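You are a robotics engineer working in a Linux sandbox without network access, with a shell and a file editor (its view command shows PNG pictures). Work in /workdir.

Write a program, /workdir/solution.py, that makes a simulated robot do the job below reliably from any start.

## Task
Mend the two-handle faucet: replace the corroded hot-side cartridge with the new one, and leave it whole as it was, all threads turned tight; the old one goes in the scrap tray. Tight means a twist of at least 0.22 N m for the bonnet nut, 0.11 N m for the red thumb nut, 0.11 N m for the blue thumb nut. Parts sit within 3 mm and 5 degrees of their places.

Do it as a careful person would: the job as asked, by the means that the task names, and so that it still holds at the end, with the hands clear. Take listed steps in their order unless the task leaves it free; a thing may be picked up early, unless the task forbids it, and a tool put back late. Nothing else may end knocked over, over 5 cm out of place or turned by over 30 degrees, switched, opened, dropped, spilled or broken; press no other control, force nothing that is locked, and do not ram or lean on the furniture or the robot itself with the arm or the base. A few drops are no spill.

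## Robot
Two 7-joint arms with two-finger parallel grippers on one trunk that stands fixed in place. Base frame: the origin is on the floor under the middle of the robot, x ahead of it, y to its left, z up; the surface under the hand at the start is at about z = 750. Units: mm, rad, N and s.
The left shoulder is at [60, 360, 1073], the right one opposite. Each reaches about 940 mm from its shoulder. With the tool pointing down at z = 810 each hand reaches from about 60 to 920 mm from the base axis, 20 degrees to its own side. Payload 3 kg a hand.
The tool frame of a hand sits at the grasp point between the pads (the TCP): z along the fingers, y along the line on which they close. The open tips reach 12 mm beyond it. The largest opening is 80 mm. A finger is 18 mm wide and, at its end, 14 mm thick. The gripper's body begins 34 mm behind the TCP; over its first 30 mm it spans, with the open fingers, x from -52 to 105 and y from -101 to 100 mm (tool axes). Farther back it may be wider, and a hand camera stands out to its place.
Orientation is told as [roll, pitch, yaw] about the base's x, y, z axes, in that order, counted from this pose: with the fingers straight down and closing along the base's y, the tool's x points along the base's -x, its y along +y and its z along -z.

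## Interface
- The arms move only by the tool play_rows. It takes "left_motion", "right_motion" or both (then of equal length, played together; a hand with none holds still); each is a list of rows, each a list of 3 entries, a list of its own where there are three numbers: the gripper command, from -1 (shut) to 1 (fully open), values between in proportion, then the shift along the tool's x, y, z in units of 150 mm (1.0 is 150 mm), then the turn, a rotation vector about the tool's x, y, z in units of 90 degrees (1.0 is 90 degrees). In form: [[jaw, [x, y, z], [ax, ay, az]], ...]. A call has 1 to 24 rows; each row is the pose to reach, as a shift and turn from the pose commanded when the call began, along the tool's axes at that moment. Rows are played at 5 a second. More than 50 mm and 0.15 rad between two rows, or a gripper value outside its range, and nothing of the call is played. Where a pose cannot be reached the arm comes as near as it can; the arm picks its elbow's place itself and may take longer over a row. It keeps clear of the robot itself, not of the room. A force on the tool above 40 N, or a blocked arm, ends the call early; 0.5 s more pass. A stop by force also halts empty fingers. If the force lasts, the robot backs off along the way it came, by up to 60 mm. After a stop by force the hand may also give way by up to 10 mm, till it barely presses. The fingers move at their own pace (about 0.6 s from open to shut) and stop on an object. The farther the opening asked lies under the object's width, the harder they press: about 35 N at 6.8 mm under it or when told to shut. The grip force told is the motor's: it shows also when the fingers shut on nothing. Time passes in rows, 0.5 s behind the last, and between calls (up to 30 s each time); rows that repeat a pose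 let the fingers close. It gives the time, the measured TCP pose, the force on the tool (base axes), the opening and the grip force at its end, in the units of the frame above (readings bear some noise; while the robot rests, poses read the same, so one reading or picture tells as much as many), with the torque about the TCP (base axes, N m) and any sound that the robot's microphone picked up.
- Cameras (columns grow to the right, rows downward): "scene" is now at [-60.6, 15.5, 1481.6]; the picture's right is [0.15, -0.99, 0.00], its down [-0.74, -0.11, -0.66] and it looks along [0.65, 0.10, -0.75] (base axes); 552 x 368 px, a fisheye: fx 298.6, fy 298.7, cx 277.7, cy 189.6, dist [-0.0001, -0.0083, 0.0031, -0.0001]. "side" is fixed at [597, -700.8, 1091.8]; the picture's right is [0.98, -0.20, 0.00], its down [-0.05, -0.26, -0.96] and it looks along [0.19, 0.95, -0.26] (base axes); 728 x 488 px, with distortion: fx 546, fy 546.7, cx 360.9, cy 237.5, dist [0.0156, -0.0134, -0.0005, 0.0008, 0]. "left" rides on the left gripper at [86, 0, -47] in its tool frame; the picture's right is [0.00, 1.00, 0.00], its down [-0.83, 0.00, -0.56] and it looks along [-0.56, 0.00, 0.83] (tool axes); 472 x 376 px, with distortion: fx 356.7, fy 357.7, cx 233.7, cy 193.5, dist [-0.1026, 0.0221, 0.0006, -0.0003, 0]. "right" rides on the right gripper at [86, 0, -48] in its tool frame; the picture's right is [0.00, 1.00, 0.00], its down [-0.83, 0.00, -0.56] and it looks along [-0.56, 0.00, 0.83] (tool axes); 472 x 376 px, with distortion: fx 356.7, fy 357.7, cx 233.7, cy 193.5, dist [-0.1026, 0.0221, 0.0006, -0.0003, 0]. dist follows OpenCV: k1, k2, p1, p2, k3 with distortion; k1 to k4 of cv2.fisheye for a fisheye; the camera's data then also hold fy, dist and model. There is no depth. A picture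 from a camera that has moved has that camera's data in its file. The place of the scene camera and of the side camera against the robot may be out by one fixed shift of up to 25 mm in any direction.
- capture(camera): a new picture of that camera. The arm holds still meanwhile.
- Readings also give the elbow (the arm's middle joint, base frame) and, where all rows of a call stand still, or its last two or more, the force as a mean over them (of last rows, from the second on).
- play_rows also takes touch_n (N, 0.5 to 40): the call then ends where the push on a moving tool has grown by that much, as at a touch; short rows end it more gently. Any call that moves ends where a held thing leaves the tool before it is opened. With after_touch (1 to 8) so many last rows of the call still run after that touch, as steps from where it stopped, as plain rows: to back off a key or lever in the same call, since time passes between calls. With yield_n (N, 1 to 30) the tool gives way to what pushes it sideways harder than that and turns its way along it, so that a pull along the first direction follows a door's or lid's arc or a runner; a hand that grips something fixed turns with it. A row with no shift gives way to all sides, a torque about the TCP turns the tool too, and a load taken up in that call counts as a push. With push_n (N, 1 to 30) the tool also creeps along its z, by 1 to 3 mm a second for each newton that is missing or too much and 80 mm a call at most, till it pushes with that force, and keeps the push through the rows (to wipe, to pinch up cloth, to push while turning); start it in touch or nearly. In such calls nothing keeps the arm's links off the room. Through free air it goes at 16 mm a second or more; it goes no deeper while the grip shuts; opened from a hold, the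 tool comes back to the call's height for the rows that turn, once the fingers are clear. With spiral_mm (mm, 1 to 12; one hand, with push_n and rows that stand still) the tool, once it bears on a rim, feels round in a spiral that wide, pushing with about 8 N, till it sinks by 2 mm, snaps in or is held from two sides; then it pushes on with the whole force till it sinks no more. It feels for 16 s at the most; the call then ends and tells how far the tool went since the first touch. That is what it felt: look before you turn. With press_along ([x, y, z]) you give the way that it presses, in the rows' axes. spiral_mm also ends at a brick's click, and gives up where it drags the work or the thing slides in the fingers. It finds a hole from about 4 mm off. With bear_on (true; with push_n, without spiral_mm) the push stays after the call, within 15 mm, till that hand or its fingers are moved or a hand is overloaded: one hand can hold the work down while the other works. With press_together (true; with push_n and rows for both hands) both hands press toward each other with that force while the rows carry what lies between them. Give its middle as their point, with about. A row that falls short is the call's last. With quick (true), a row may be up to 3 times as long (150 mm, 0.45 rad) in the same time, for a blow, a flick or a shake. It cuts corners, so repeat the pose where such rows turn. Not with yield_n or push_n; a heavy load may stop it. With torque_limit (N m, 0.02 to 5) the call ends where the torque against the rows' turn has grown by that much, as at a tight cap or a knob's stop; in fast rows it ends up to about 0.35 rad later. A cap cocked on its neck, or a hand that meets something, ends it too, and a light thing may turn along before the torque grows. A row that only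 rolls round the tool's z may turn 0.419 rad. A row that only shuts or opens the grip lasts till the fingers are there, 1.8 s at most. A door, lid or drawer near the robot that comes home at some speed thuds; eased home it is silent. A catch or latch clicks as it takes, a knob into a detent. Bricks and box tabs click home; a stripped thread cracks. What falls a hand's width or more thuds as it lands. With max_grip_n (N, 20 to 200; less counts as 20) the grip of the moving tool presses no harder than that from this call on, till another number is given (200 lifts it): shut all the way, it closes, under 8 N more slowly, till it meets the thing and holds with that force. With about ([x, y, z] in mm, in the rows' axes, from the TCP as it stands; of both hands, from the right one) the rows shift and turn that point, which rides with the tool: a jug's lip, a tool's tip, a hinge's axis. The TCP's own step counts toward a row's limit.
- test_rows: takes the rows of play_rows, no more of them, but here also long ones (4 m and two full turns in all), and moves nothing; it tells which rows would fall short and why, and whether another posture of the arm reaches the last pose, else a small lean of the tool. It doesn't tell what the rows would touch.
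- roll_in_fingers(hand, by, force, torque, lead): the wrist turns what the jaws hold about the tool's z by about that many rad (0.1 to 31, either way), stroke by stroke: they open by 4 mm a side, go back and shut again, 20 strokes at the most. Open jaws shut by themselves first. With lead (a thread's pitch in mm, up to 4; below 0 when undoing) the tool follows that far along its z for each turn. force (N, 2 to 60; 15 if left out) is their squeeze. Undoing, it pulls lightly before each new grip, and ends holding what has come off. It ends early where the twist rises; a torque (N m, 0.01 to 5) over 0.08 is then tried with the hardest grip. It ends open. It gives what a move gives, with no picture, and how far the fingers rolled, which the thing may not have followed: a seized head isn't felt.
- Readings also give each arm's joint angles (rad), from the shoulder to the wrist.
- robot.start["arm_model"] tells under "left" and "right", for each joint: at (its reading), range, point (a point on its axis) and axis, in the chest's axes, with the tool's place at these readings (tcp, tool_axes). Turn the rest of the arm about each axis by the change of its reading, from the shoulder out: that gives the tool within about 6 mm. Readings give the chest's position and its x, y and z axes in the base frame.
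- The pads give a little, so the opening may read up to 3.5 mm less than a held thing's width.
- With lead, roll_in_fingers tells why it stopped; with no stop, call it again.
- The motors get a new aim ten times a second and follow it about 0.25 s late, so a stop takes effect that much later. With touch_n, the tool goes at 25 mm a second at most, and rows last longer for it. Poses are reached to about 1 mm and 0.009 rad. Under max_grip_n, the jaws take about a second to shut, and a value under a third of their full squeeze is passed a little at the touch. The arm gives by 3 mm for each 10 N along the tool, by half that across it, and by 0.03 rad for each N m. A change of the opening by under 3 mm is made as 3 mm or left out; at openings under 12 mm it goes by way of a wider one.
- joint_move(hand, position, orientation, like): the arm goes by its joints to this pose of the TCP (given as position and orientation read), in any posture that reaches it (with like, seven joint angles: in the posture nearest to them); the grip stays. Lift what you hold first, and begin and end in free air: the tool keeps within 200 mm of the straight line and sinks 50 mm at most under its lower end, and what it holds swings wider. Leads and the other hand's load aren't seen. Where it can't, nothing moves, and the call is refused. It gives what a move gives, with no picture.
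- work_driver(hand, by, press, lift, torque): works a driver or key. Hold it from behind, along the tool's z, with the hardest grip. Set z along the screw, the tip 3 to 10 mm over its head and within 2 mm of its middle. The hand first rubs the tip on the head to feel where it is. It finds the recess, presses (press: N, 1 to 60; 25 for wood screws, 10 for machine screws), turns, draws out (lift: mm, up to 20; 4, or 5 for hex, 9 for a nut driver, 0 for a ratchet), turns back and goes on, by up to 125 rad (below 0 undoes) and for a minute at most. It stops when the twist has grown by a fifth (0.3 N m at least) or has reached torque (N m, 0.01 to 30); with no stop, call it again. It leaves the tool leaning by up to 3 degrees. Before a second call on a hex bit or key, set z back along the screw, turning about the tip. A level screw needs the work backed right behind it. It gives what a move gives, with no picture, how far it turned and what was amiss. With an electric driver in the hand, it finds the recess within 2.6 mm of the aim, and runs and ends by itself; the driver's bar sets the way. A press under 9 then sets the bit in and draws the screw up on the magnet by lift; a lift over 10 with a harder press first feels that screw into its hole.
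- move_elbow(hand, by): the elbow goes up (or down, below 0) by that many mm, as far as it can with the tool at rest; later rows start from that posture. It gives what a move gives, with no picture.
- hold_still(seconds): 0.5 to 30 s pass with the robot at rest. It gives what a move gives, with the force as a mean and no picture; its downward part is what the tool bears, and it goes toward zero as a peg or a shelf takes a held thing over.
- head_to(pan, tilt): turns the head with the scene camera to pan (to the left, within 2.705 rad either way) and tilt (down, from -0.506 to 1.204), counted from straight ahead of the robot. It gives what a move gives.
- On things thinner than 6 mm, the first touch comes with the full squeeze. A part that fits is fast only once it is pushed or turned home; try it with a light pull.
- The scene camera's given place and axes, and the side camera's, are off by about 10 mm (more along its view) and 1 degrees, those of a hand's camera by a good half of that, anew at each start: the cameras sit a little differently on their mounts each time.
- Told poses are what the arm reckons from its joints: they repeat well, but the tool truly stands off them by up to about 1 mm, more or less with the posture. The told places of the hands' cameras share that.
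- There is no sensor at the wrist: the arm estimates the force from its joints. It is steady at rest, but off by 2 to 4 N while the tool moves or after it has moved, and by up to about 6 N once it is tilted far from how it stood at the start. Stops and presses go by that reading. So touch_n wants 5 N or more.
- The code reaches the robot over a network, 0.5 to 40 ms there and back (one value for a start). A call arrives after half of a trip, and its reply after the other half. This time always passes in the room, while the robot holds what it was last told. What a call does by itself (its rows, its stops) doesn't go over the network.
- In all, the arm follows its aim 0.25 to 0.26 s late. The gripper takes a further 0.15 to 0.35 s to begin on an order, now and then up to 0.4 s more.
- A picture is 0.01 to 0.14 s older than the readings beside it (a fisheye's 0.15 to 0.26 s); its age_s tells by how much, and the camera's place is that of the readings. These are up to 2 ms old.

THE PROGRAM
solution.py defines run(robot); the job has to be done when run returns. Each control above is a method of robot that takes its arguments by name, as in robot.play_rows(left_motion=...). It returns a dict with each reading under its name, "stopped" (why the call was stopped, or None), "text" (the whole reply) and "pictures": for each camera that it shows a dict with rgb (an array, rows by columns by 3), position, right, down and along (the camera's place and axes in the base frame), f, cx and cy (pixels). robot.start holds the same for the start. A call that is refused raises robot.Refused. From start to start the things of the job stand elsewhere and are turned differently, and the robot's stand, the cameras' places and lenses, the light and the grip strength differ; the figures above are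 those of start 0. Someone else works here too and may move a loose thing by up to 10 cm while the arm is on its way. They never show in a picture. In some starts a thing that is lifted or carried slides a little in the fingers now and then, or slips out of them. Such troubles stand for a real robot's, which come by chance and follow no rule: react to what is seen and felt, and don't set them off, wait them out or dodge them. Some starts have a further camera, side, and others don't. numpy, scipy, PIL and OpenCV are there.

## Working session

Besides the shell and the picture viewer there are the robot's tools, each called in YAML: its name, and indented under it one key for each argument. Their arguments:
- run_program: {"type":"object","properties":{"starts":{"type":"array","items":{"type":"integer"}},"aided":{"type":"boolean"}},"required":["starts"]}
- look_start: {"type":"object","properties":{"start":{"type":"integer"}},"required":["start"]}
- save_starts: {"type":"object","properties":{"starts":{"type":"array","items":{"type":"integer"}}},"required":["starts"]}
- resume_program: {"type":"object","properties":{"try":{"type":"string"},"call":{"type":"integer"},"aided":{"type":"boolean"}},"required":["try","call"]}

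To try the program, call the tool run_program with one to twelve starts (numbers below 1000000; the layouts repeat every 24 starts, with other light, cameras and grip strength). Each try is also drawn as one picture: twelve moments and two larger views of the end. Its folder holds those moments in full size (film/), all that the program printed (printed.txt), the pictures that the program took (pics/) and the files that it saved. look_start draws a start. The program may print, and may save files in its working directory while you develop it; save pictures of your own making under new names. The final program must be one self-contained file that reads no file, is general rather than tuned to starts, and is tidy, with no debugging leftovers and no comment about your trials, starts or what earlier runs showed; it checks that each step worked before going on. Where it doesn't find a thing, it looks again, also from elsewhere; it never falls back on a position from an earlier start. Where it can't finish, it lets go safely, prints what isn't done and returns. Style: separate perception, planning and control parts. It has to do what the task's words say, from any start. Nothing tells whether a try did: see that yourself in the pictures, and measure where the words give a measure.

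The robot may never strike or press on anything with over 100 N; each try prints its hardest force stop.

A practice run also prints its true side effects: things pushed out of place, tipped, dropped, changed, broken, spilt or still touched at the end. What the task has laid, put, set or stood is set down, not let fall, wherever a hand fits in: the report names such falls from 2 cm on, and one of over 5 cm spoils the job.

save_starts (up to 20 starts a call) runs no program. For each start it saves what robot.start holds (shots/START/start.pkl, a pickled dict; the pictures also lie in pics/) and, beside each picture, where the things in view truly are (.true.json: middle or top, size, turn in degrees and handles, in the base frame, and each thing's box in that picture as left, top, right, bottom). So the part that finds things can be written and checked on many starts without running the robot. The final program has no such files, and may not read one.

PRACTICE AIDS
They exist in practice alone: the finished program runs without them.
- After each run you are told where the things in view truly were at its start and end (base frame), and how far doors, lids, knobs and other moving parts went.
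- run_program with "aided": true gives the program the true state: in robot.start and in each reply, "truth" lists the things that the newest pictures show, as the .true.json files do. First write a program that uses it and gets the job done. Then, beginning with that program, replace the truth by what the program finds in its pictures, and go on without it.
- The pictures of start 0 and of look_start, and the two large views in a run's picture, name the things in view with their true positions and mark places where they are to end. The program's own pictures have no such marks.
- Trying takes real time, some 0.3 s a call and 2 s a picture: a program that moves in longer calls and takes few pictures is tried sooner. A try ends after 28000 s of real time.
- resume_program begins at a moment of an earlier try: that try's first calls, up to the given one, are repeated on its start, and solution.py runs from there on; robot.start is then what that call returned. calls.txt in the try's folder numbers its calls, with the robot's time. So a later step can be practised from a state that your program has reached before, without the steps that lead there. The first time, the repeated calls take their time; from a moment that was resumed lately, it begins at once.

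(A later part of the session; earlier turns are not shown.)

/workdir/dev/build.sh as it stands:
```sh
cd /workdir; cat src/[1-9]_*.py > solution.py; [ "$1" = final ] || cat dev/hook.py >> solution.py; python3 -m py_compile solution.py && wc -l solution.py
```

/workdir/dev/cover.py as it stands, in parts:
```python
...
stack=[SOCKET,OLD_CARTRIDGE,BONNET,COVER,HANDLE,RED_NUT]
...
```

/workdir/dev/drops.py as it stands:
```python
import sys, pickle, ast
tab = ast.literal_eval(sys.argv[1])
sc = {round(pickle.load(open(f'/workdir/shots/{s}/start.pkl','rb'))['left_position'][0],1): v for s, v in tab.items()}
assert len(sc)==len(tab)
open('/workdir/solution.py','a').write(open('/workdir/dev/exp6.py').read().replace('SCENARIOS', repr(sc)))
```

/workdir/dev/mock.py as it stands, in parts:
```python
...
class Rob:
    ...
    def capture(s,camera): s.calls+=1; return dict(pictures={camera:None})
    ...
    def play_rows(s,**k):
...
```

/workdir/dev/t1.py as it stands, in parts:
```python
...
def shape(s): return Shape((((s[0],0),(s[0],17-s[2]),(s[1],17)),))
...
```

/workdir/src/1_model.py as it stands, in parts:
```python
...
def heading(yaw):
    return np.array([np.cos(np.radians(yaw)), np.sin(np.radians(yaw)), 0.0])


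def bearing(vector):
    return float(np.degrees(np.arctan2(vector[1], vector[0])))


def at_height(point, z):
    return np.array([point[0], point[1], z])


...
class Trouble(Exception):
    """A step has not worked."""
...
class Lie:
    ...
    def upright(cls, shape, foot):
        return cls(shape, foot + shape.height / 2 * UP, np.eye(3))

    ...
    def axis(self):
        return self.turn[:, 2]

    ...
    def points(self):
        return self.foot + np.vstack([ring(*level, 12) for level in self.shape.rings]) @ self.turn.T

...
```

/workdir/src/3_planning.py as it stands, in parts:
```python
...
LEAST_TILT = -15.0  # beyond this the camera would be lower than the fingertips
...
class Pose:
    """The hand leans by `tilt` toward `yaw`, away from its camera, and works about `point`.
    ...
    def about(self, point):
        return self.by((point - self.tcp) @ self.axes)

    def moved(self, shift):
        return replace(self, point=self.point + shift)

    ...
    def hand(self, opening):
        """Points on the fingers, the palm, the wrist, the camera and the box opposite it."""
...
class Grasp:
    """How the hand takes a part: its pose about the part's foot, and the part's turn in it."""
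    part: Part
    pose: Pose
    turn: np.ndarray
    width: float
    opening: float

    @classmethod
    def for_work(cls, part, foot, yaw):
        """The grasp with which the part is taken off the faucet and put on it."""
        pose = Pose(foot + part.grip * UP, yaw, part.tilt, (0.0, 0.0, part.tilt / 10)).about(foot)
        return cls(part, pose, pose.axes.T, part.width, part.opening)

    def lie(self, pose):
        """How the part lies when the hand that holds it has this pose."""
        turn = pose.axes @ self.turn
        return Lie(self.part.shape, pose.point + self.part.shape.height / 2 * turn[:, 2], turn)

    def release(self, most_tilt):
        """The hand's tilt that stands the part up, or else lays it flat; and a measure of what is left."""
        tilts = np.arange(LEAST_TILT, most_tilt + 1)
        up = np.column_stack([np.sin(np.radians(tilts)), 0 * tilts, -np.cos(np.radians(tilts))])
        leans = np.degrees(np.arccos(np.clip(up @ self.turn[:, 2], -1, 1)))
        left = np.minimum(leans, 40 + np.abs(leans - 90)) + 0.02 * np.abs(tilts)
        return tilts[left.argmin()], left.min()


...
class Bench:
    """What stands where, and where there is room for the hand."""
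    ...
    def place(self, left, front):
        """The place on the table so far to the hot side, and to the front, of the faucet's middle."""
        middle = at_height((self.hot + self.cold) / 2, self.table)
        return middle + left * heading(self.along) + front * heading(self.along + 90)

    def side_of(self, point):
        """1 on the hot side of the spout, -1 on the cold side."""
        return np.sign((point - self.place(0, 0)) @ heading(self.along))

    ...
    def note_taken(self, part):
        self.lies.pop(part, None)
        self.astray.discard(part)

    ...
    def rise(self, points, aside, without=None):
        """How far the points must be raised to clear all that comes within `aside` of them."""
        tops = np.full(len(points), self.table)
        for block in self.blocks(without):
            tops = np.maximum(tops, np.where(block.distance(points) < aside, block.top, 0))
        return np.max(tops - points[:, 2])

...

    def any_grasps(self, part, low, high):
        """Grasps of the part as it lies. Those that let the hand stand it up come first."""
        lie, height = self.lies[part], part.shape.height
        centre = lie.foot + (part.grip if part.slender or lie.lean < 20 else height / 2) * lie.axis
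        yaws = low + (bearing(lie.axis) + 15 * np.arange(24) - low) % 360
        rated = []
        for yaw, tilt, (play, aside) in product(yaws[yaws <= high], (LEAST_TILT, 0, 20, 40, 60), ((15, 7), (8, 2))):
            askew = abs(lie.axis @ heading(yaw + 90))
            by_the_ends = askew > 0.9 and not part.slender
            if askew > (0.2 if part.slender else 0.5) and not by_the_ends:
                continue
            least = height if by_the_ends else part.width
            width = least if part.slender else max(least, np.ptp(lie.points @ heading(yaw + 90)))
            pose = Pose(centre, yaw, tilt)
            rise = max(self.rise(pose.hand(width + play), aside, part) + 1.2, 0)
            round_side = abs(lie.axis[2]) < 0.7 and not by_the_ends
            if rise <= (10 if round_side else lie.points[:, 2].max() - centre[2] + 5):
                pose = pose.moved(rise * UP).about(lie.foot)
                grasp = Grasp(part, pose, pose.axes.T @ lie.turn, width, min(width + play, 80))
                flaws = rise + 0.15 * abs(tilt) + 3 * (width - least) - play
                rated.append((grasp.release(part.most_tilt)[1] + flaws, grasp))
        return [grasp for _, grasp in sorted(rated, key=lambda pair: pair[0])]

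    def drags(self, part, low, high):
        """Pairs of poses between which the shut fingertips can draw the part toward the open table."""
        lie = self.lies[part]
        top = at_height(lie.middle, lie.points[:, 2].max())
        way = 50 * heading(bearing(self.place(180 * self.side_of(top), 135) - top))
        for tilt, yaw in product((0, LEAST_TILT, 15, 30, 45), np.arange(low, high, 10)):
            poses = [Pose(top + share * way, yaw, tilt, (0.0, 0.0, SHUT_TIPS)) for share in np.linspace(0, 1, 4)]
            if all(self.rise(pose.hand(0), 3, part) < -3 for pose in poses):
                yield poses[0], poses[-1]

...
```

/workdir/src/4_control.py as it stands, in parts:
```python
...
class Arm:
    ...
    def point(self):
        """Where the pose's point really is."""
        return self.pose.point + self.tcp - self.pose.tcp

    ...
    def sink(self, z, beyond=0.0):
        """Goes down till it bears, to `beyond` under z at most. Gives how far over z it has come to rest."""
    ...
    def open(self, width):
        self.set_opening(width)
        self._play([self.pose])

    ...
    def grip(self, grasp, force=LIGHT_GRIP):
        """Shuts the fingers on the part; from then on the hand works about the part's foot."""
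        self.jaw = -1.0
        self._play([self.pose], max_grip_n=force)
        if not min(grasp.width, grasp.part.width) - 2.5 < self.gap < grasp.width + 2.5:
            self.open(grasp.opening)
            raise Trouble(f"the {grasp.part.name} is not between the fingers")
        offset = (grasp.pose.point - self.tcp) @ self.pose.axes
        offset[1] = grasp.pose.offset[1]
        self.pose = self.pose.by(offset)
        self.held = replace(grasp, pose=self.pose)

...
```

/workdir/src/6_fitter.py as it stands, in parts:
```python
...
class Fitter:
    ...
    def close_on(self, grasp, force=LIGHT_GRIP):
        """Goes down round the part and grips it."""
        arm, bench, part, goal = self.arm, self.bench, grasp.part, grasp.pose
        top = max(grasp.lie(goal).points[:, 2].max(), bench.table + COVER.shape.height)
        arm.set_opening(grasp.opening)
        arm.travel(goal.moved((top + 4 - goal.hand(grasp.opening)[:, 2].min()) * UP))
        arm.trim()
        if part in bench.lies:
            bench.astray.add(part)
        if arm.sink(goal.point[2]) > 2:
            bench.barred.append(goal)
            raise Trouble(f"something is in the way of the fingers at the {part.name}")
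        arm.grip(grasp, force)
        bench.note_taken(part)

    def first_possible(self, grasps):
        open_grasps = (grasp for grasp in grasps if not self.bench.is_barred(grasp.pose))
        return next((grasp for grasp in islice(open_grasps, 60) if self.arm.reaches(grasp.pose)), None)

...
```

resume_program:
  try: "025_start82"
  call: 164
  aided: true

```text
start 82: the program ran to its end; ended at 343 s after 3 calls; force stops 0; side effects: tap bell hot is still touched; picture: runs/026_start82/film.png
truly, at the start (base frame, mm): two-handle faucet middle [730.0, 60.0, 816.0], turned -90.0 degrees; new cartridge middle [772.0, 308.0, 790.0], turned 28.0 degrees; trim cover middle [773.0, 162.0, 818.0], turned -90.0 degrees; faucet handle middle [773.0, 162.0, 852.0], turned -90.0 degrees; trim cover middle [773.0, -42.0, 818.0], turned -90.0 degrees; faucet handle middle [773.0, -42.0, 852.0], turned -90.0 degrees; red thumb nut middle [773.0, 162.0, 874.0], turned -90.0 degrees; blue thumb nut middle [773.0, -42.0, 874.0], turned -90.0 degrees; scrap tray inside top [740.0, -180.0, 754.0], turned -90.0 degrees; spares dish middle [772.0, 308.0, 757.0], turned -62.0 degrees; scrap tray middle [740.0, -180.0, 761.0], turned -90.0 degrees
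truly, at the end (base frame, mm): two-handle faucet middle [730.0, 60.0, 816.0], turned -90.0 degrees; new cartridge middle [773.0, 308.0, 790.0], turned 28.0 degrees; trim cover middle [681.0, 304.0, 802.0], turned -139.0 degrees; faucet handle middle [639.0, 269.0, 763.0], turned -90.0 degrees; trim cover middle [773.0, -42.0, 818.0], turned -90.0 degrees; faucet handle middle [773.0, -42.0, 852.0], turned -90.0 degrees; bonnet nut middle [773.0, 161.0, 817.0], turned -90.0 degrees; red thumb nut middle [639.0, 199.0, 758.0], turned 105.0 degrees; blue thumb nut middle [773.0, -42.0, 874.0], turned -90.0 degrees; corroded hot-side cartridge middle [773.0, 161.0, 838.0], turned -90.0 degrees; scrap tray inside top [740.0, -180.0, 754.0], turned -90.0 degrees; spares dish middle [773.0, 309.0, 757.0], turned -62.0 degrees; brown carton back bottom flap middle [721.0, 200.0, 460.0], turned to 0.0 degrees (shut 90.0, open 0.0); brown carton front bottom flap middle [721.0, 370.0, 450.0], turned to 0.0 degrees (shut 90.0, open 0.0); brown carton left bottom flap middle [725.0, 405.0, 457.0], turned to 0.0 degrees (shut 90.0, open 0.0); teal t-shirt middle [714.0, 741.0, 736.0], its own corners (two of the hem, then the upper outer ends) [[812.0, 698.0, 692.0], [780.0, 717.0, 691.0], [811.0, 781.0, 721.0], [810.0, 767.0, 694.0]], the middle of its top edge [655.0, 762.0, 769.0], 12% lying open
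truly, parts that move: brown carton back bottom flap turns from 90 (shut) to 0 (open) degrees: 0 at the start, 0 to 0 on the way, 0 at the end; brown carton front bottom flap turns from 90 (shut) to 0 (open) degrees: 0 at the start, 0 to 0 on the way, 0 at the end; brown carton left bottom flap turns from 90 (shut) to 0 (open) degrees: 0 at the start, 0 to 0 on the way, 0 at the end
clock: 342.5
left_position: [691.6, 305.4, 774.3]
left_orientation: [0.002, 0.349, -2.384]
left_ft_force: [-0.4, -1.3, 0.5]
left_moment: [0.14, -0.31, 0.06]
left_finger_gap: 21.1
left_finger_force: 6.2
left_joint angles: [0.344, 0.7, -0.257, 1.995, -0.424, 0.271, -1.824]
left_elbow: [316.1, 290.9, 1264.1]
right_position: [429.6, -459.7, 1090.3]
right_orientation: [0.002, 0.0, -0.002]
right_ft_force: [-0.3, -0.9, 1.1]
right_moment: [-0.09, -0.14, -0.07]
right_finger_gap: 80.0
right_finger_force: 0.0
right_joint angles: [-0.051, -0.536, -0.194, 2.539, -0.106, 1.133, -0.169]
right_elbow: [-32.1, -371.0, 1386.0]
left joints allow a turn about the tool's z of: [2.269, -4.887]
chest position: [-0.0, -0.1, 1073.0]
chest axes: [[1.0, 0.0, 0.0], [0.0, 1.0, 0.0], [0.0, 0.0, 1.0]]
head pan, tilt: [-0.389, 0.829]
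clock: 343.5
left_position: [684.0, 298.6, 802.6]
left_orientation: [0.002, 0.349, -2.386]
left_ft_force: [0.5, -2.5, -1.4]
left_moment: [0.34, -0.06, 0.16]
left_finger_gap: 21.0
left_finger_force: 19.6
left_joint angles: [0.358, 0.616, -0.257, 2.044, -0.435, 0.307, -1.82]
left_elbow: [298.8, 293.0, 1285.0]
right_position: [429.8, -459.7, 1090.3]
right_orientation: [0.002, 0.0, -0.002]
right_ft_force: [0.2, -0.8, 1.2]
right_moment: [-0.18, -0.04, -0.06]
right_finger_gap: 80.0
right_finger_force: 0.0
right_joint angles: [-0.051, -0.536, -0.194, 2.539, -0.106, 1.133, -0.169]
right_elbow: [-32.1, -371.0, 1386.0]
left joints allow a turn about the tool's z of: [2.094, -4.887]
chest position: [0.1, -0.1, 1073.0]
chest axes: [[1.0, 0.0, -0.0001], [0.0, 1.0, 0.0], [0.0001, 0.0, 1.0]]
head pan, tilt: [-0.389, 0.829]
```

```bash
cd /workdir; cat > solution.py <<'E'
import numpy as np
from scipy.spatial.transform import Rotation
def show(r):
    print(r['clock'], r['stopped'], r['left_position'], r['left_orientation'], r['left_ft_force'], r['left_moment'], [ (t['centre'], t.get('tilt')) for t in r.get('truth') or [] if t['name'].startswith('red th')])
def run(robot):
    s = robot.start
    print(s['text'][:400]); show(s)
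    axes = Rotation.from_euler('xyz', s['left_orientation']).as_matrix() @ np.diag([-1.,1,-1])
    def mv(d, n=1):
        r = robot.play_rows(left_motion=[[-1, (np.array(d)*(k+1)/n @ axes/150).tolist(), [0,0,0]] for k in range(n)]); show(r)
    show(robot.capture(camera='left'))
    mv([0,0,-2.])
    show(robot.capture(camera='left'))
    for k in range(5):
        mv([-3,4,0], 2)
        show(robot.capture(camera='left'))
E
```

```text
(no output)
```

resume_program:
  try: "025_start72"
  call: 92
  aided: true

```text
start 72: the program crashed; ended at 145 s after 1 calls; force stops 0; side effects: none; picture: runs/027_start72/film.png
truly, at the start (base frame, mm): two-handle faucet middle [730.0, 60.0, 816.0], turned -90.0 degrees; new cartridge middle [773.0, 296.0, 790.0], turned -3.0 degrees; trim cover middle [773.0, 162.0, 818.0], turned -90.0 degrees; faucet handle middle [773.0, 162.0, 852.0], turned -90.0 degrees; trim cover middle [773.0, -42.0, 818.0], turned -90.0 degrees; faucet handle middle [773.0, -42.0, 852.0], turned -90.0 degrees; red thumb nut middle [773.0, 162.0, 874.0], turned -90.0 degrees; blue thumb nut middle [773.0, -42.0, 874.0], turned -90.0 degrees; scrap tray inside top [740.0, -180.0, 754.0], turned -90.0 degrees; spares dish middle [773.0, 296.0, 757.0], turned -93.0 degrees; scrap tray middle [740.0, -180.0, 761.0], turned -90.0 degrees
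truly, at the end (base frame, mm): two-handle faucet middle [730.0, 60.0, 816.0], turned -90.0 degrees; new cartridge middle [773.0, 296.0, 790.0], turned -3.0 degrees; trim cover middle [773.0, 162.0, 818.0], turned -90.0 degrees; faucet handle middle [773.0, 162.0, 852.0], turned -90.0 degrees; trim cover middle [773.0, -42.0, 818.0], turned -90.0 degrees; faucet handle middle [773.0, -42.0, 852.0], turned -90.0 degrees; red thumb nut middle [698.0, 162.0, 758.0], turned -180.0 degrees; blue thumb nut middle [773.0, -42.0, 874.0], turned -90.0 degrees; scrap tray inside top [740.0, -180.0, 754.0], turned -90.0 degrees; spares dish middle [773.0, 296.0, 757.0], turned -93.0 degrees; brown carton back bottom flap middle [721.0, 200.0, 460.0], turned to 0.0 degrees (shut 90.0, open 0.0); folded grey t-shirt middle [837.0, -9.0, 529.0], turned -1.0 degrees; scrap tray middle [740.0, -180.0, 761.0], turned -90.0 degrees; brown carton front bottom flap middle [721.0, 370.0, 450.0], turned to 0.0 degrees (shut 90.0, open 0.0); brown carton left bottom flap middle [725.0, 405.0, 457.0], turned to 0.0 degrees (shut 90.0, open 0.0); faucet leaflet middle [1089.0, 22.0, 883.0], turned -92.0 degrees
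truly, parts that move: brown carton back bottom flap turns from 90 (shut) to 0 (open) degrees: 0 at the start, 0 to 0 on the way, 0 at the end; brown carton front bottom flap turns from 90 (shut) to 0 (open) degrees: 0 at the start, 0 to 0 on the way, 0 at the end; brown carton left bottom flap turns from 90 (shut) to 0 (open) degrees: 0 at the start, 0 to 0 on the way, 0 at the end
clock: 144.8
left_position: [695.0, 162.3, 781.4]
left_orientation: [-0.002, -0.26, -1.0]
left_ft_force: [0.2, 1.4, 0.1]
left_moment: [-0.19, -0.01, 0.04]
left_finger_gap: 0.0
left_finger_force: 12.6
left_joint angles: [0.314, 0.728, -0.01, 1.857, 0.469, 0.394, -1.114]
left_elbow: [318.9, 277.0, 1253.9]
right_position: [430.2, -460.1, 1090.7]
right_orientation: [-0.002, 0.002, 0.002]
right_ft_forc
144.8 stopped in row 5 (left hand): the force on the tool changed by as much as was asked; the commanded pose now lies on the row's line, as far along as the tool got [695.0, 162.3, 781.4] [-0.002, -0.26, -1.0] [0.2, 1.4, 0.1] [-0.19, -0.01, 0.04] [([698.0, 162.0, 758.0], 0)]
Traceback (most recent call last):
  File "solution.py", line 11, in run
    show(robot.capture(camera='left'))
    ~~~~^^^^^^^^^^^^^^^^^^^^^^^^^^^^^^
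  File "solution.py", line 4, in show
    print(r['clock'], r['stopped'], r['left_position'], r['left_orientation'], r['left_ft_force'], r['left_moment'], [ (t['centre'], t.get('tilt')) for t in r.get('truth') or [] if t['name'].startswith('red th')])
          ~^^^^^^^^^
KeyError: 'clock'
```

```bash
cd /workdir; cat > solution.py <<'E'
import numpy as np
from scipy.spatial.transform import Rotation
def show(r):
    print(*[r.get(k) for k in ('clock','left_position','left_ft_force','left_moment')], [ (t['centre'], t.get('tilt')) for t in r.get('truth') or [] if t['name'].startswith('red th')])
def run(robot):
    s = robot.start
    show(s)
    axes = Rotation.from_euler('xyz', s['left_orientation']).as_matrix() @ np.diag([-1.,1,-1])
    def mv(d, n=1):
        r = robot.play_rows(left_motion=[[-1, (np.array(d)*(k+1)/n @ axes/150).tolist(), [0,0,0]] for k in range(n)]); show(r)
    show(robot.capture(camera='left'))
    mv([0,0,-2.])
    mv([0,0,-2.])
    show(robot.capture(camera='left'))
    for k in range(5):
        mv([-3,4,0], 2)
    show(robot.capture(camera='left'))
E
```

```text
(no output)
```

resume_program:
  try: "025_start72"
  call: 92
  aided: true

```text
start 72: the program ran to its end; ended at 151 s after 10 calls; force stops 0; side effects: none; picture: runs/028_start72/film.png
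truly, at the start (base frame, mm): two-handle faucet middle [730.0, 60.0, 816.0], turned -90.0 degrees; new cartridge middle [773.0, 296.0, 790.0], turned -3.0 degrees; trim cover middle [773.0, 162.0, 818.0], turned -90.0 degrees; faucet handle middle [773.0, 162.0, 852.0], turned -90.0 degrees; trim cover middle [773.0, -42.0, 818.0], turned -90.0 degrees; faucet handle middle [773.0, -42.0, 852.0], turned -90.0 degrees; red thumb nut middle [773.0, 162.0, 874.0], turned -90.0 degrees; blue thumb nut middle [773.0, -42.0, 874.0], turned -90.0 degrees; scrap tray inside top [740.0, -180.0, 754.0], turned -90.0 degrees; spares dish middle [773.0, 296.0, 757.0], turned -93.0 degrees; scrap tray middle [740.0, -180.0, 761.0], turned -90.0 degrees
truly, at the end (base frame, mm): two-handle faucet middle [730.0, 60.0, 816.0], turned -90.0 degrees; new cartridge middle [773.0, 296.0, 790.0], turned -3.0 degrees; faucet handle middle [773.0, 162.0, 852.0], turned -90.0 degrees; trim cover middle [773.0, -42.0, 818.0], turned -90.0 degrees; faucet handle middle [773.0, -42.0, 852.0], turned -90.0 degrees; red thumb nut middle [701.0, 159.0, 758.0], turned -176.0 degrees; scrap tray inside top [740.0, -180.0, 754.0], turned -90.0 degrees; spares dish middle [773.0, 296.0, 757.0], turned -93.0 degrees; brown carton back bottom flap middle [721.0, 200.0, 460.0], turned to 0.0 degrees (shut 90.0, open 0.0); folded grey t-shirt middle [837.0, -9.0, 529.0], turned -1.0 degrees; scrap tray middle [740.0, -180.0, 761.0], turned -90.0 degrees; brown carton front bottom flap middle [721.0, 370.0, 450.0], turned to 0.0 degrees (shut 90.0, open 0.0); brown carton left bottom flap middle [725.0, 405.0, 457.0], turned to 0.0 degrees (shut 90.0, open 0.0); faucet leaflet middle [1089.0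, 22.0, 883.0], turned -92.0 degrees
truly, parts that move: brown carton back bottom flap turns from 90 (shut) to 0 (open) degrees: 0 at the start, 0 to 0 on the way, 0 at the end; brown carton front bottom flap turns from 90 (shut) to 0 (open) degrees: 0 at the start, 0 to 0 on the way, 0 at the end; brown carton left bottom flap turns from 90 (shut) to 0 (open) degrees: 0 at the start, 0 to 0 on the way, 0 at the end
144.8 [695.0, 162.3, 781.4] [0.2, 1.4, 0.1] [-0.19, -0.01, 0.04] [([698.0, 162.0, 758.0], 0)]
None None None None [([698.0, 162.0, 758.0], 0)]
145.5 [695.2, 162.2, 781.4] [-1.0, 1.4, 3.7] [-0.17, -0.02, 0.03] [([698.0, 162.0, 758.0], 0)]
146.2 [695.5, 162.1, 781.3] [-2.4, 2.0, 7.3] [-0.18, 0.04, 0.02] [([698.0, 161.0, 758.0], 0)]
None None None None [([698.0, 161.0, 758.0], 0)]
147.2 [693.1, 165.9, 781.4] [0.1, 0.5, 6.8] [-0.17, 0.13, -0.17] [([697.0, 164.0, 761.0], 15)]
148.1 [689.7, 170.1, 779.3] [0.2, 1.6, 3.9] [-0.26, -0.1, -0.21] [([698.0, 162.0, 760.0], 10)]
149.0 [686.7, 173.7, 780.2] [0.9, 0.5, 4.2] [-0.11, -0.05, -0.2] [([697.0, 164.0, 762.0], 24)]
149.9 [683.7, 178.1, 780.7] [-0.7, 0.8, 5.8] [-0.24, 0.02, -0.15] [([695.0, 167.0, 763.0], 38)]
150.8 [680.1, 182.2, 776.9] [0.1, 1.2, -0.1] [-0.04, 0.09, -0.23] [([701.0, 159.0, 758.0], 0)]
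None None None None [([701.0, 159.0, 758.0], 0)]
```

```bash
cd /workdir; cat > solution.py <<'E'
import numpy as np
from scipy.spatial.transform import Rotation
def show(r):
    print(*[r.get(k) for k in ('clock','stopped','left_position','left_ft_force','left_moment')], [ (t['centre'], t.get('tilt')) for t in r.get('truth') or [] if t['name'].startswith('red th')])
def run(robot):
    s = robot.start
    show(s)
    axes = Rotation.from_euler('xyz', s['left_orientation']).as_matrix() @ np.diag([-1.,1,-1])
    def mv(d, n=1, **o):
        r = robot.play_rows(left_motion=[[-1, (np.array(d)*(k+1)/n @ axes/150).tolist(), [0,0,0]] for k in range(n)], **o); show(r)
    mv([-30,40,0], 24, push_n=6, press_along=(np.array([0,0,-1.]) @ axes).tolist())
    mv([0,0,60], 3)
    show(robot.capture(camera='left'))
E
```

```text
(no output)
```

resume_program:
  try: "025_start72"
  call: 92
  aided: true

```text
start 72: the program ran to its end; ended at 151 s after 3 calls; force stops 0; side effects: none; picture: runs/029_start72/film.png
truly, at the start (base frame, mm): two-handle faucet middle [730.0, 60.0, 816.0], turned -90.0 degrees; new cartridge middle [773.0, 296.0, 790.0], turned -3.0 degrees; trim cover middle [773.0, 162.0, 818.0], turned -90.0 degrees; faucet handle middle [773.0, 162.0, 852.0], turned -90.0 degrees; trim cover middle [773.0, -42.0, 818.0], turned -90.0 degrees; faucet handle middle [773.0, -42.0, 852.0], turned -90.0 degrees; red thumb nut middle [773.0, 162.0, 874.0], turned -90.0 degrees; blue thumb nut middle [773.0, -42.0, 874.0], turned -90.0 degrees; scrap tray inside top [740.0, -180.0, 754.0], turned -90.0 degrees; spares dish middle [773.0, 296.0, 757.0], turned -93.0 degrees; scrap tray middle [740.0, -180.0, 761.0], turned -90.0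 degrees
truly, at the end (base frame, mm): two-handle faucet middle [730.0, 60.0, 816.0], turned -90.0 degrees; new cartridge middle [773.0, 296.0, 790.0], turned -3.0 degrees; trim cover middle [773.0, 162.0, 818.0], turned -90.0 degrees; faucet handle middle [773.0, 162.0, 852.0], turned -90.0 degrees; trim cover middle [773.0, -42.0, 818.0], turned -90.0 degrees; faucet handle middle [773.0, -42.0, 852.0], turned -90.0 degrees; red thumb nut middle [700.0, 159.0, 758.0], turned -175.0 degrees; scrap tray inside top [740.0, -180.0, 754.0], turned -90.0 degrees; spares dish middle [773.0, 296.0, 757.0], turned -93.0 degrees; brown carton back bottom flap middle [721.0, 200.0, 460.0], turned to 0.0 degrees (shut 90.0, open 0.0); scrap tray middle [740.0, -180.0, 761.0], turned -90.0 degrees; folded grey t-shirt middle [837.0, -9.0, 529.0], turned -1.0 degrees; brown carton front bottom flap middle [721.0, 370.0, 450.0], turned to 0.0 degrees (shut 90.0, open 0.0); brown carton left bottom flap middle [725.0, 405.0, 457.0], turned to 0.0 degrees (shut 90.0, open 0.0)
truly, parts that move: brown carton back bottom flap turns from 90 (shut) to 0 (open) degrees: 0 at the start, 0 to 0 on the way, 0 at the end; brown carton front bottom flap turns from 90 (shut) to 0 (open) degrees: 0 at the start, 0 to 0 on the way, 0 at the end; brown carton left bottom flap turns from 90 (shut) to 0 (open) degrees: 0 at the start, 0 to 0 on the way, 0 at the end
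144.8 stopped in row 5 (left hand): the force on the tool changed by as much as was asked; the commanded pose now lies on the row's line, as far along as the tool got [695.0, 162.3, 781.4] [0.2, 1.4, 0.1] [-0.19, -0.01, 0.04] [([698.0, 162.0, 758.0], 0)]
150.1 None [665.7, 200.3, 764.4] [3.6, -6.6, 6.0] [-0.5, -0.08, -0.12] [([700.0, 159.0, 758.0], 0)]
151.2 None [664.7, 202.6, 821.1] [-1.3, 1.4, -0.9] [-0.19, -0.22, -0.16] [([700.0, 159.0, 758.0], 0)]
None None None None None [([700.0, 159.0, 758.0], 0)]
```

```bash
cd /workdir; bash dev/build.sh final; cat dev/cover.py | head -50
```

```text
1633 solution.py
"""Share of random lies near the faucet for which the planner has a grasp."""
import sys, glob, time
exec(''.join(open(f).read() for f in sorted(glob.glob('/workdir/src/[1-9]_*.py'))))
if len(sys.argv)>1: exec(open(sys.argv[1]).read())
rng=np.random.default_rng(0)
img=np.full((700,900,3),255,np.uint8)
def px(p): return (int((330-p[1])*2.5),int((880-p[0])*2.5))
stack=[SOCKET,OLD_CARTRIDGE,BONNET,COVER,HANDLE,RED_NUT]
t0=time.process_time(); tot=[]
for part,col in ((RED_NUT,(0,0,255)),(HANDLE,(128,128,128)),(COVER,(255,0,0)),(BONNET,(0,160,200)),(OLD_CARTRIDGE,(0,160,0))):
    b=Bench(); b.hot=np.array([773.,162,866]); b.cold=np.array([773.,-42,866]); b.stack=stack[:stack.index(part)]
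    b.vessels[DISH]=Block(np.array([764.,305,754]),754,0,10,(50,50))
    ok=0;n=60
    for k in range(n):
        b.lies={}
        lean=rng.choice([0,99,99,99] if part.slender else [0,90,90,180]); turn=leaning(lean,rng.uniform(0,360)) if lean else np.eye(3)
        while True:
            f=b.floor_under(np.array([735.,180,0])+np.append(rng.normal(0,45,2),0)); lie=Lie(part.shape,f+part.shape.depth(turn[:,2])*UP,turn)
            if b.rise(lie.points+UP,0)<0: break
        b.lies[part]=lie
        fa=bearing(lie.middle-(60,360,0))
        g=bool(b.any_grasps(part,fa-200,fa+110)); ok+=g
        if not g and hasattr(b,'nudges'):
            h=bool(b.nudges(part,fa-200,fa+110))
        else: h=False
        ok+=h*1j
        cv2.circle(img,px(lie.middle),3 if g else 9,col,-1 if not h else 2)
        if not g and not lie.stands: cv2.line(img,px(lie.middle),px(lie.middle+15*lie.axis),col,2)
    print(part.name,ok/n); tot.append(ok/n)
print(np.mean(tot),'cpu per plan',(time.process_time()-t0)/300)
cv2.rectangle(img,px((718,210)),px((828,-90)),(0,0,0),1); cv2.circle(img,px((773,162)),60,(0,0,0),1); cv2.line(img,px((773,60)),px((640,60)),(0,0,0),8)
cv2.imwrite('/tmp/a.png',img)
```

```bash
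cd /workdir; cat > /tmp/nud.py <<'E'
def nudges(self, part, low, high):
    lie = self.lies[part]
    out = bearing(self.place(180 * self.side_of(lie.middle), 135) - lie.middle)
    for turn in (0, 25, -25, 50, -50, 75, -75):
        way = heading(out + turn)
        if self.rise(lie.moved(40*way + UP).points, 0, part) >= 0: continue
        behind = np.max((lie.middle - lie.points) @ way) + 16
        start = at_height(lie.middle - behind * way, lie.points[:, 2].min() + 7)
        for tilt, yaw in product((0, LEAST_TILT, 15, 30), np.arange(low, high, 10)):
            poses = [Pose(start + share * 56 * way, yaw, tilt, (0.0, 0.0, SHUT_TIPS)) for share in np.linspace(0, 1, 4)]
            if all(self.rise(pose.hand(0), 3, part) < -3 for pose in poses):
                return [(poses[0], poses[-1])]
    return []
Bench.nudges = nudges
b=Bench(); b.hot=np.array([773.,162,866]); b.cold=np.array([773.,-42,866]); b.stack=b.stack[:-1]
for y in range(100,200,10):
    row=[]
    for x in (705,700,695,690,680):
        b.lies={RED_NUT: Lie.upright(RED_NUT.shape, np.array([x,y,750.]))}
        fa=bearing(b.lies[RED_NUT].middle-(60,360,0))
        row.append('G' if b.any_grasps(RED_NUT,fa-200,fa+110) else 'p' if b.nudges(RED_NUT,fa-200,fa+110) else '.')
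    print(y,''.join(row))
E
python3 dev/cover.py /tmp/nud.py
```

```text
100 .....
110 .....
120 .....
130 .....
140 ....G
150 ....G
160 ....G
170 ...GG
180 .GGGG
190 .GGGG
red thumb nut (0.5+0j)
handle (0.7833333333333333+0.016666666666666666j)
trim cover (0.6833333333333333+0j)
bonnet nut (0.6666666666666666+0j)
old cartridge (0.4166666666666667+0.13333333333333333j)
(0.61+0.03j) cpu per plan 0.5916152393133333
```

```bash
cd /workdir; python3 - <<'E'
import re
p='src/3_planning.py'; s=open(p).read()
old=s[s.index("    def any_grasps("):s.index("    def drags(")]
new='''    def any_grasps(self, part, low, high):
        """Grasps of the part as it lies. Those that let the hand stand it up come first.

        In a tight spot the fingers open less, or open wide to one side and sweep the part to their middle.
        """
        lie, height = self.lies[part], part.shape.height
        centre = lie.foot + (part.grip if part.slender or lie.lean < 20 else height / 2) * lie.axis
        yaws = low + (bearing(lie.axis) + 15 * np.arange(24) - low) % 360
        ways = ((15, 7, 0), (8, 2, 0), (8, 2, 1), (8, 2, -1))[:2 if part.slender and lie.lean < 45 else 4]
        rated = []
        for yaw, tilt, (play, aside, side) in product(yaws[yaws <= high], (LEAST_TILT, 0, 20, 40, 60), ways):
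            across = heading(yaw + 90)
            askew = abs(lie.axis @ across)
            by_the_ends = askew > 0.9 and not part.slender
            if askew > (0.2 if part.slender else 0.5) and not by_the_ends:
                continue
            least = height if by_the_ends else part.width
            width = least if part.slender else max(least, np.ptp(lie.points @ across))
            opening = 80.0 if side else min(width + play, 80.0)
            sweep = side * (opening - width - play) / 2 * across
            pose = Pose(centre + sweep, yaw, tilt)
            rise = max(self.rise(pose.hand(opening), aside, part) + 1.2, 0)
            round_side = abs(lie.axis[2]) < 0.7 and not by_the_ends
            if rise <= (10 if round_side else lie.points[:, 2].max() - centre[2] + 5):
                pose = pose.moved(rise * UP).about(lie.foot + sweep)
                grasp = Grasp(part, pose, pose.axes.T @ lie.turn, width, opening, hollow=by_the_ends)
                flaws = rise + 0.15 * abs(tilt) + 3 * (width - least) - play + 40 * abs(side)
                rated.append((grasp.release(part.most_tilt)[1] + flaws, grasp))
        return [grasp for _, grasp in sorted(rated, key=lambda pair: pair[0])]

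'''
s=s.replace(old,new)
s=s.replace('''    width: float
    opening: float

    @classmethod
    def for_work''','''    width: float
    opening: float
    hollow: bool = False    # a finger may reach into the part's open end

    @classmethod
    def for_work''')
s=s.replace('''    def lie(self, pose):
        """How the part lies when''','''    def fits(self, gap):
        """Whether fingers that have stopped at this gap hold the part as meant."""
        return (0.0 if self.hollow else min(self.width, self.part.width) - 4) + 1.5 < gap < self.width + 2.5

    def lie(self, pose):
        """How the part lies when''')
open(p,'w').write(s)
p='src/4_control.py'; s=open(p).read()
s=s.replace("if not min(grasp.width, grasp.part.width) - 2.5 < self.gap < grasp.width + 2.5:","if not grasp.fits(self.gap):")
s=s.replace("self.held = replace(grasp, pose=self.pose)","self.held = replace(grasp, pose=self.pose, width=self.gap, opening=min(grasp.opening, grasp.width + 15))")
open(p,'w').write(s)
p='src/6_fitter.py'; s=open(p).read()
s=s.replace('''        if part in bench.lies:
            bench.astray.add(part)
        if arm.sink(goal.point[2]) > 2:
            bench.barred.append(goal)
            raise Trouble(f"something is in the way of the fingers at the {part.name}")
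        arm.grip(grasp, force)
        bench.note_taken(part)
''','''        if part in bench.lies:
            bench.astray.add(part)
        try:
            if arm.sink(goal.point[2]) > 2:
                raise Trouble(f"something is in the way of the fingers at the {part.name}")
            arm.grip(grasp, force)
        except Trouble:
            bench.barred.append(goal)
            raise
        bench.note_taken(part)
''')
open(p,'w').write(s)
E
cat > /tmp/nud.py <<'E'
b=Bench(); b.hot=np.array([773.,162,866]); b.cold=np.array([773.,-42,866]); b.stack=b.stack[:-1]
for y in range(100,200,10):
    row=[]
    for x in (705,700,695,690,680):
        b.lies={RED_NUT: Lie.upright(RED_NUT.shape, np.array([x,y,750.]))}
        fa=bearing(b.lies[RED_NUT].middle-(60,360,0))
        row.append('G' if b.any_grasps(RED_NUT,fa-200,fa+110) else '.')
    print(y,''.join(row))
E
python3 dev/cover.py /tmp/nud.py
```

```text
100 .....
110 .....
120 .....
130 .....
140 ....G
150 .GGGG
160 .GGGG
170 GGGGG
180 GGGGG
190 GGGGG
red thumb nut (0.6333333333333333+0j)
handle (0.85+0j)
trim cover (0.85+0j)
bonnet nut (0.8166666666666667+0j)
old cartridge (0.6+0j)
(0.75+0j) cpu per plan 0.4603134947766667
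```

```bash
cd /workdir; python3 - <<'E'
p='src/3_planning.py'; s=open(p).read()
s=s.replace('''        return (0.0 if self.hollow else min(self.width, self.part.width) - 4) + 1.5 < gap < self.width + 2.5
''','''        least = 1.5 if self.hollow else min(self.width, self.part.width) - 2.5
        return least < gap < self.width + 2.5

    def closed(self, pose, gap):
        """The grasp as it has turned out, with the opening that frees the part again."""
        return replace(self, pose=pose, width=gap, opening=min(2 * self.width - gap + 15, 80.0))
''')
s=s.replace('''            round_side = abs(lie.axis[2]) < 0.7 and not by_the_ends
            if rise <= (10 if round_side else''','''            round_side = abs(lie.axis[2]) < 0.7 and not by_the_ends
            if rise <= (10 if round_side or part.slender else''')
open(p,'w').write(s)
p='src/4_control.py'; s=open(p).read()
s=s.replace("self.held = replace(grasp, pose=self.pose, width=self.gap, opening=min(grasp.opening, grasp.width + 15))","self.held = grasp.closed(self.pose, self.gap)")
open(p,'w').write(s)
E
grep -n "held.width\|held.opening\|\.opening" src/*.py | cut -c1-170; bash dev/build.sh; python3 dev/mock.py 1 0 2>&1 | tail -3; python3 dev/cover.py
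```

```text
src/3_planning.py:101:        return cls(part, pose, pose.axes.T, part.width, part.opening)
src/3_planning.py:267:        hand, load = pose.hand(held.width), held.lie(pose).points
src/3_planning.py:307:            if fits_wrist and self.rise(grasp.pose.hand(grasp.opening), aside, part) < -1:
src/3_planning.py:354:        lowest = min(lie.points[:, 2].min(), pose.hand(held.opening)[:, 2].min())
src/3_planning.py:359:        return max(self.rise(held.lie(above).points, 13), self.rise(above.hand(held.opening), 10)) < 0
src/4_control.py:180:            self.open(self.held.opening)
src/4_control.py:188:            self.open(grasp.opening)
src/4_control.py:197:        if held and ("left the tool" in stopped or self.gap < 0.4 * held.width):
src/4_control.py:201:            self.open(held.opening)
src/4_control.py:229:        slips = np.ptp(gaps) > 0.013 * self.held.width and np.diff(gaps).max() > 0
src/6_fitter.py:19:        arm.set_opening(grasp.opening)
src/6_fitter.py:20:        arm.travel(goal.moved((top + 4 - goal.hand(grasp.opening)[:, 2].min()) * UP))
src/6_fitter.py:59:            self.arm.set_opening(part.opening)
src/6_fitter.py:116:        self.arm.open(part.opening - 3)
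src/6_fitter.py:168:        self.arm.set_opening(part.opening)
src/6_fitter.py:212:        self.arm.set_opening(part.opening)
src/6_fitter.py:226:            arm.set_opening(part.opening)
1739 solution.py
  set old cartridge [ 740.  -280.   789.8] lean 0 yaw 0 tilt 0->0
The faucet is mended and the old cartridge is in the scrap tray.
sim 676 calls 540 cpu 2
red thumb nut (0.6333333333333333+0j)
handle (0.85+0j)
trim cover (0.85+0j)
bonnet nut (0.8166666666666667+0j)
old cartridge (0.6+0j)
(0.75+0j) cpu per plan 0.46824058116333334
```

save_starts:
  starts: [84,85,86,87,88,89,90,91,92]

```text
shots/84: start.pkl, pics/000_scene.true.json, pics/000_right.true.json, pics/000_left.true.json, pics/000_side.true.json
shots/85: start.pkl, pics/000_scene.true.json, pics/000_right.true.json, pics/000_left.true.json, pics/000_side.true.json
shots/86: start.pkl, pics/000_scene.true.json, pics/000_right.true.json, pics/000_left.true.json, pics/000_side.true.json
shots/87: start.pkl, pics/000_scene.true.json, pics/000_right.true.json, pics/000_left.true.json, pics/000_side.true.json
shots/88: start.pkl, pics/000_scene.true.json, pics/000_right.true.json, pics/000_left.true.json, pics/000_side.true.json
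shots/89: start.pkl, pics/000_scene.true.json, pics/000_right.true.json, pics/000_left.true.json, pics/000_side.true.json
shots/90: start.pkl, pics/000_scene.true.json, pics/000_right.true.json, pics/000_left.true.json, pics/000_side.true.json
shots/91: start.pkl, pics/000_scene.true.json, pics/000_right.true.json, pics/000_left.true.json, pics/000_side.true.json
shots/92: start.pkl, pics/000_scene.true.json, pics/000_right.true.json, pics/000_left.true.json, pics/000_side.true.json
```

```bash
cd /workdir; ls runs | tail -4; grep -n "def closed\|def fits\|grasp.closed\|part.slender else" src/*.py | cut -c1-160; bash dev/build.sh; python3 dev/drops.py "{72:[('red thumb nut',1,(-75,0))],82:[('trim cover',1,0.3)],76:[('old cartridge',1,(-70,0))],84:[('trim cover',1,0.2)],85:[('bonnet nut',1,0.25)],86:[('handle',1,0.2)],87:[('red thumb nut',1,0.3)],88:[('old cartridge',1,0.3)],89:[('trim cover',2,0.8)],90:[('bonnet nut',2,0.85)],91:[('handle',2,0.75)],92:[('new cartridge',1,0.8)]}"; python3 -m py_compile solution.py && echo ok
```

```text
026_start82
027_start72
028_start72
029_start72
src/2_perception.py:200:    leans = (0, 25, 50, 75, 99) if part.slender else (0, 30, 90, 148, 180)
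src/3_planning.py:103:    def fits(self, gap):
src/3_planning.py:108:    def closed(self, pose, gap):
src/3_planning.py:324:            if askew > (0.2 if part.slender else 0.5) and not by_the_ends:
src/3_planning.py:327:            width = least if part.slender else max(least, np.ptp(lie.points @ across))
src/3_planning.py:333:            if rise <= (10 if round_side or part.slender else lie.points[:, 2].max() - centre[2] + 5):
src/4_control.py:193:        self.held = grasp.closed(self.pose, self.gap)
1739 solution.py
ok
```

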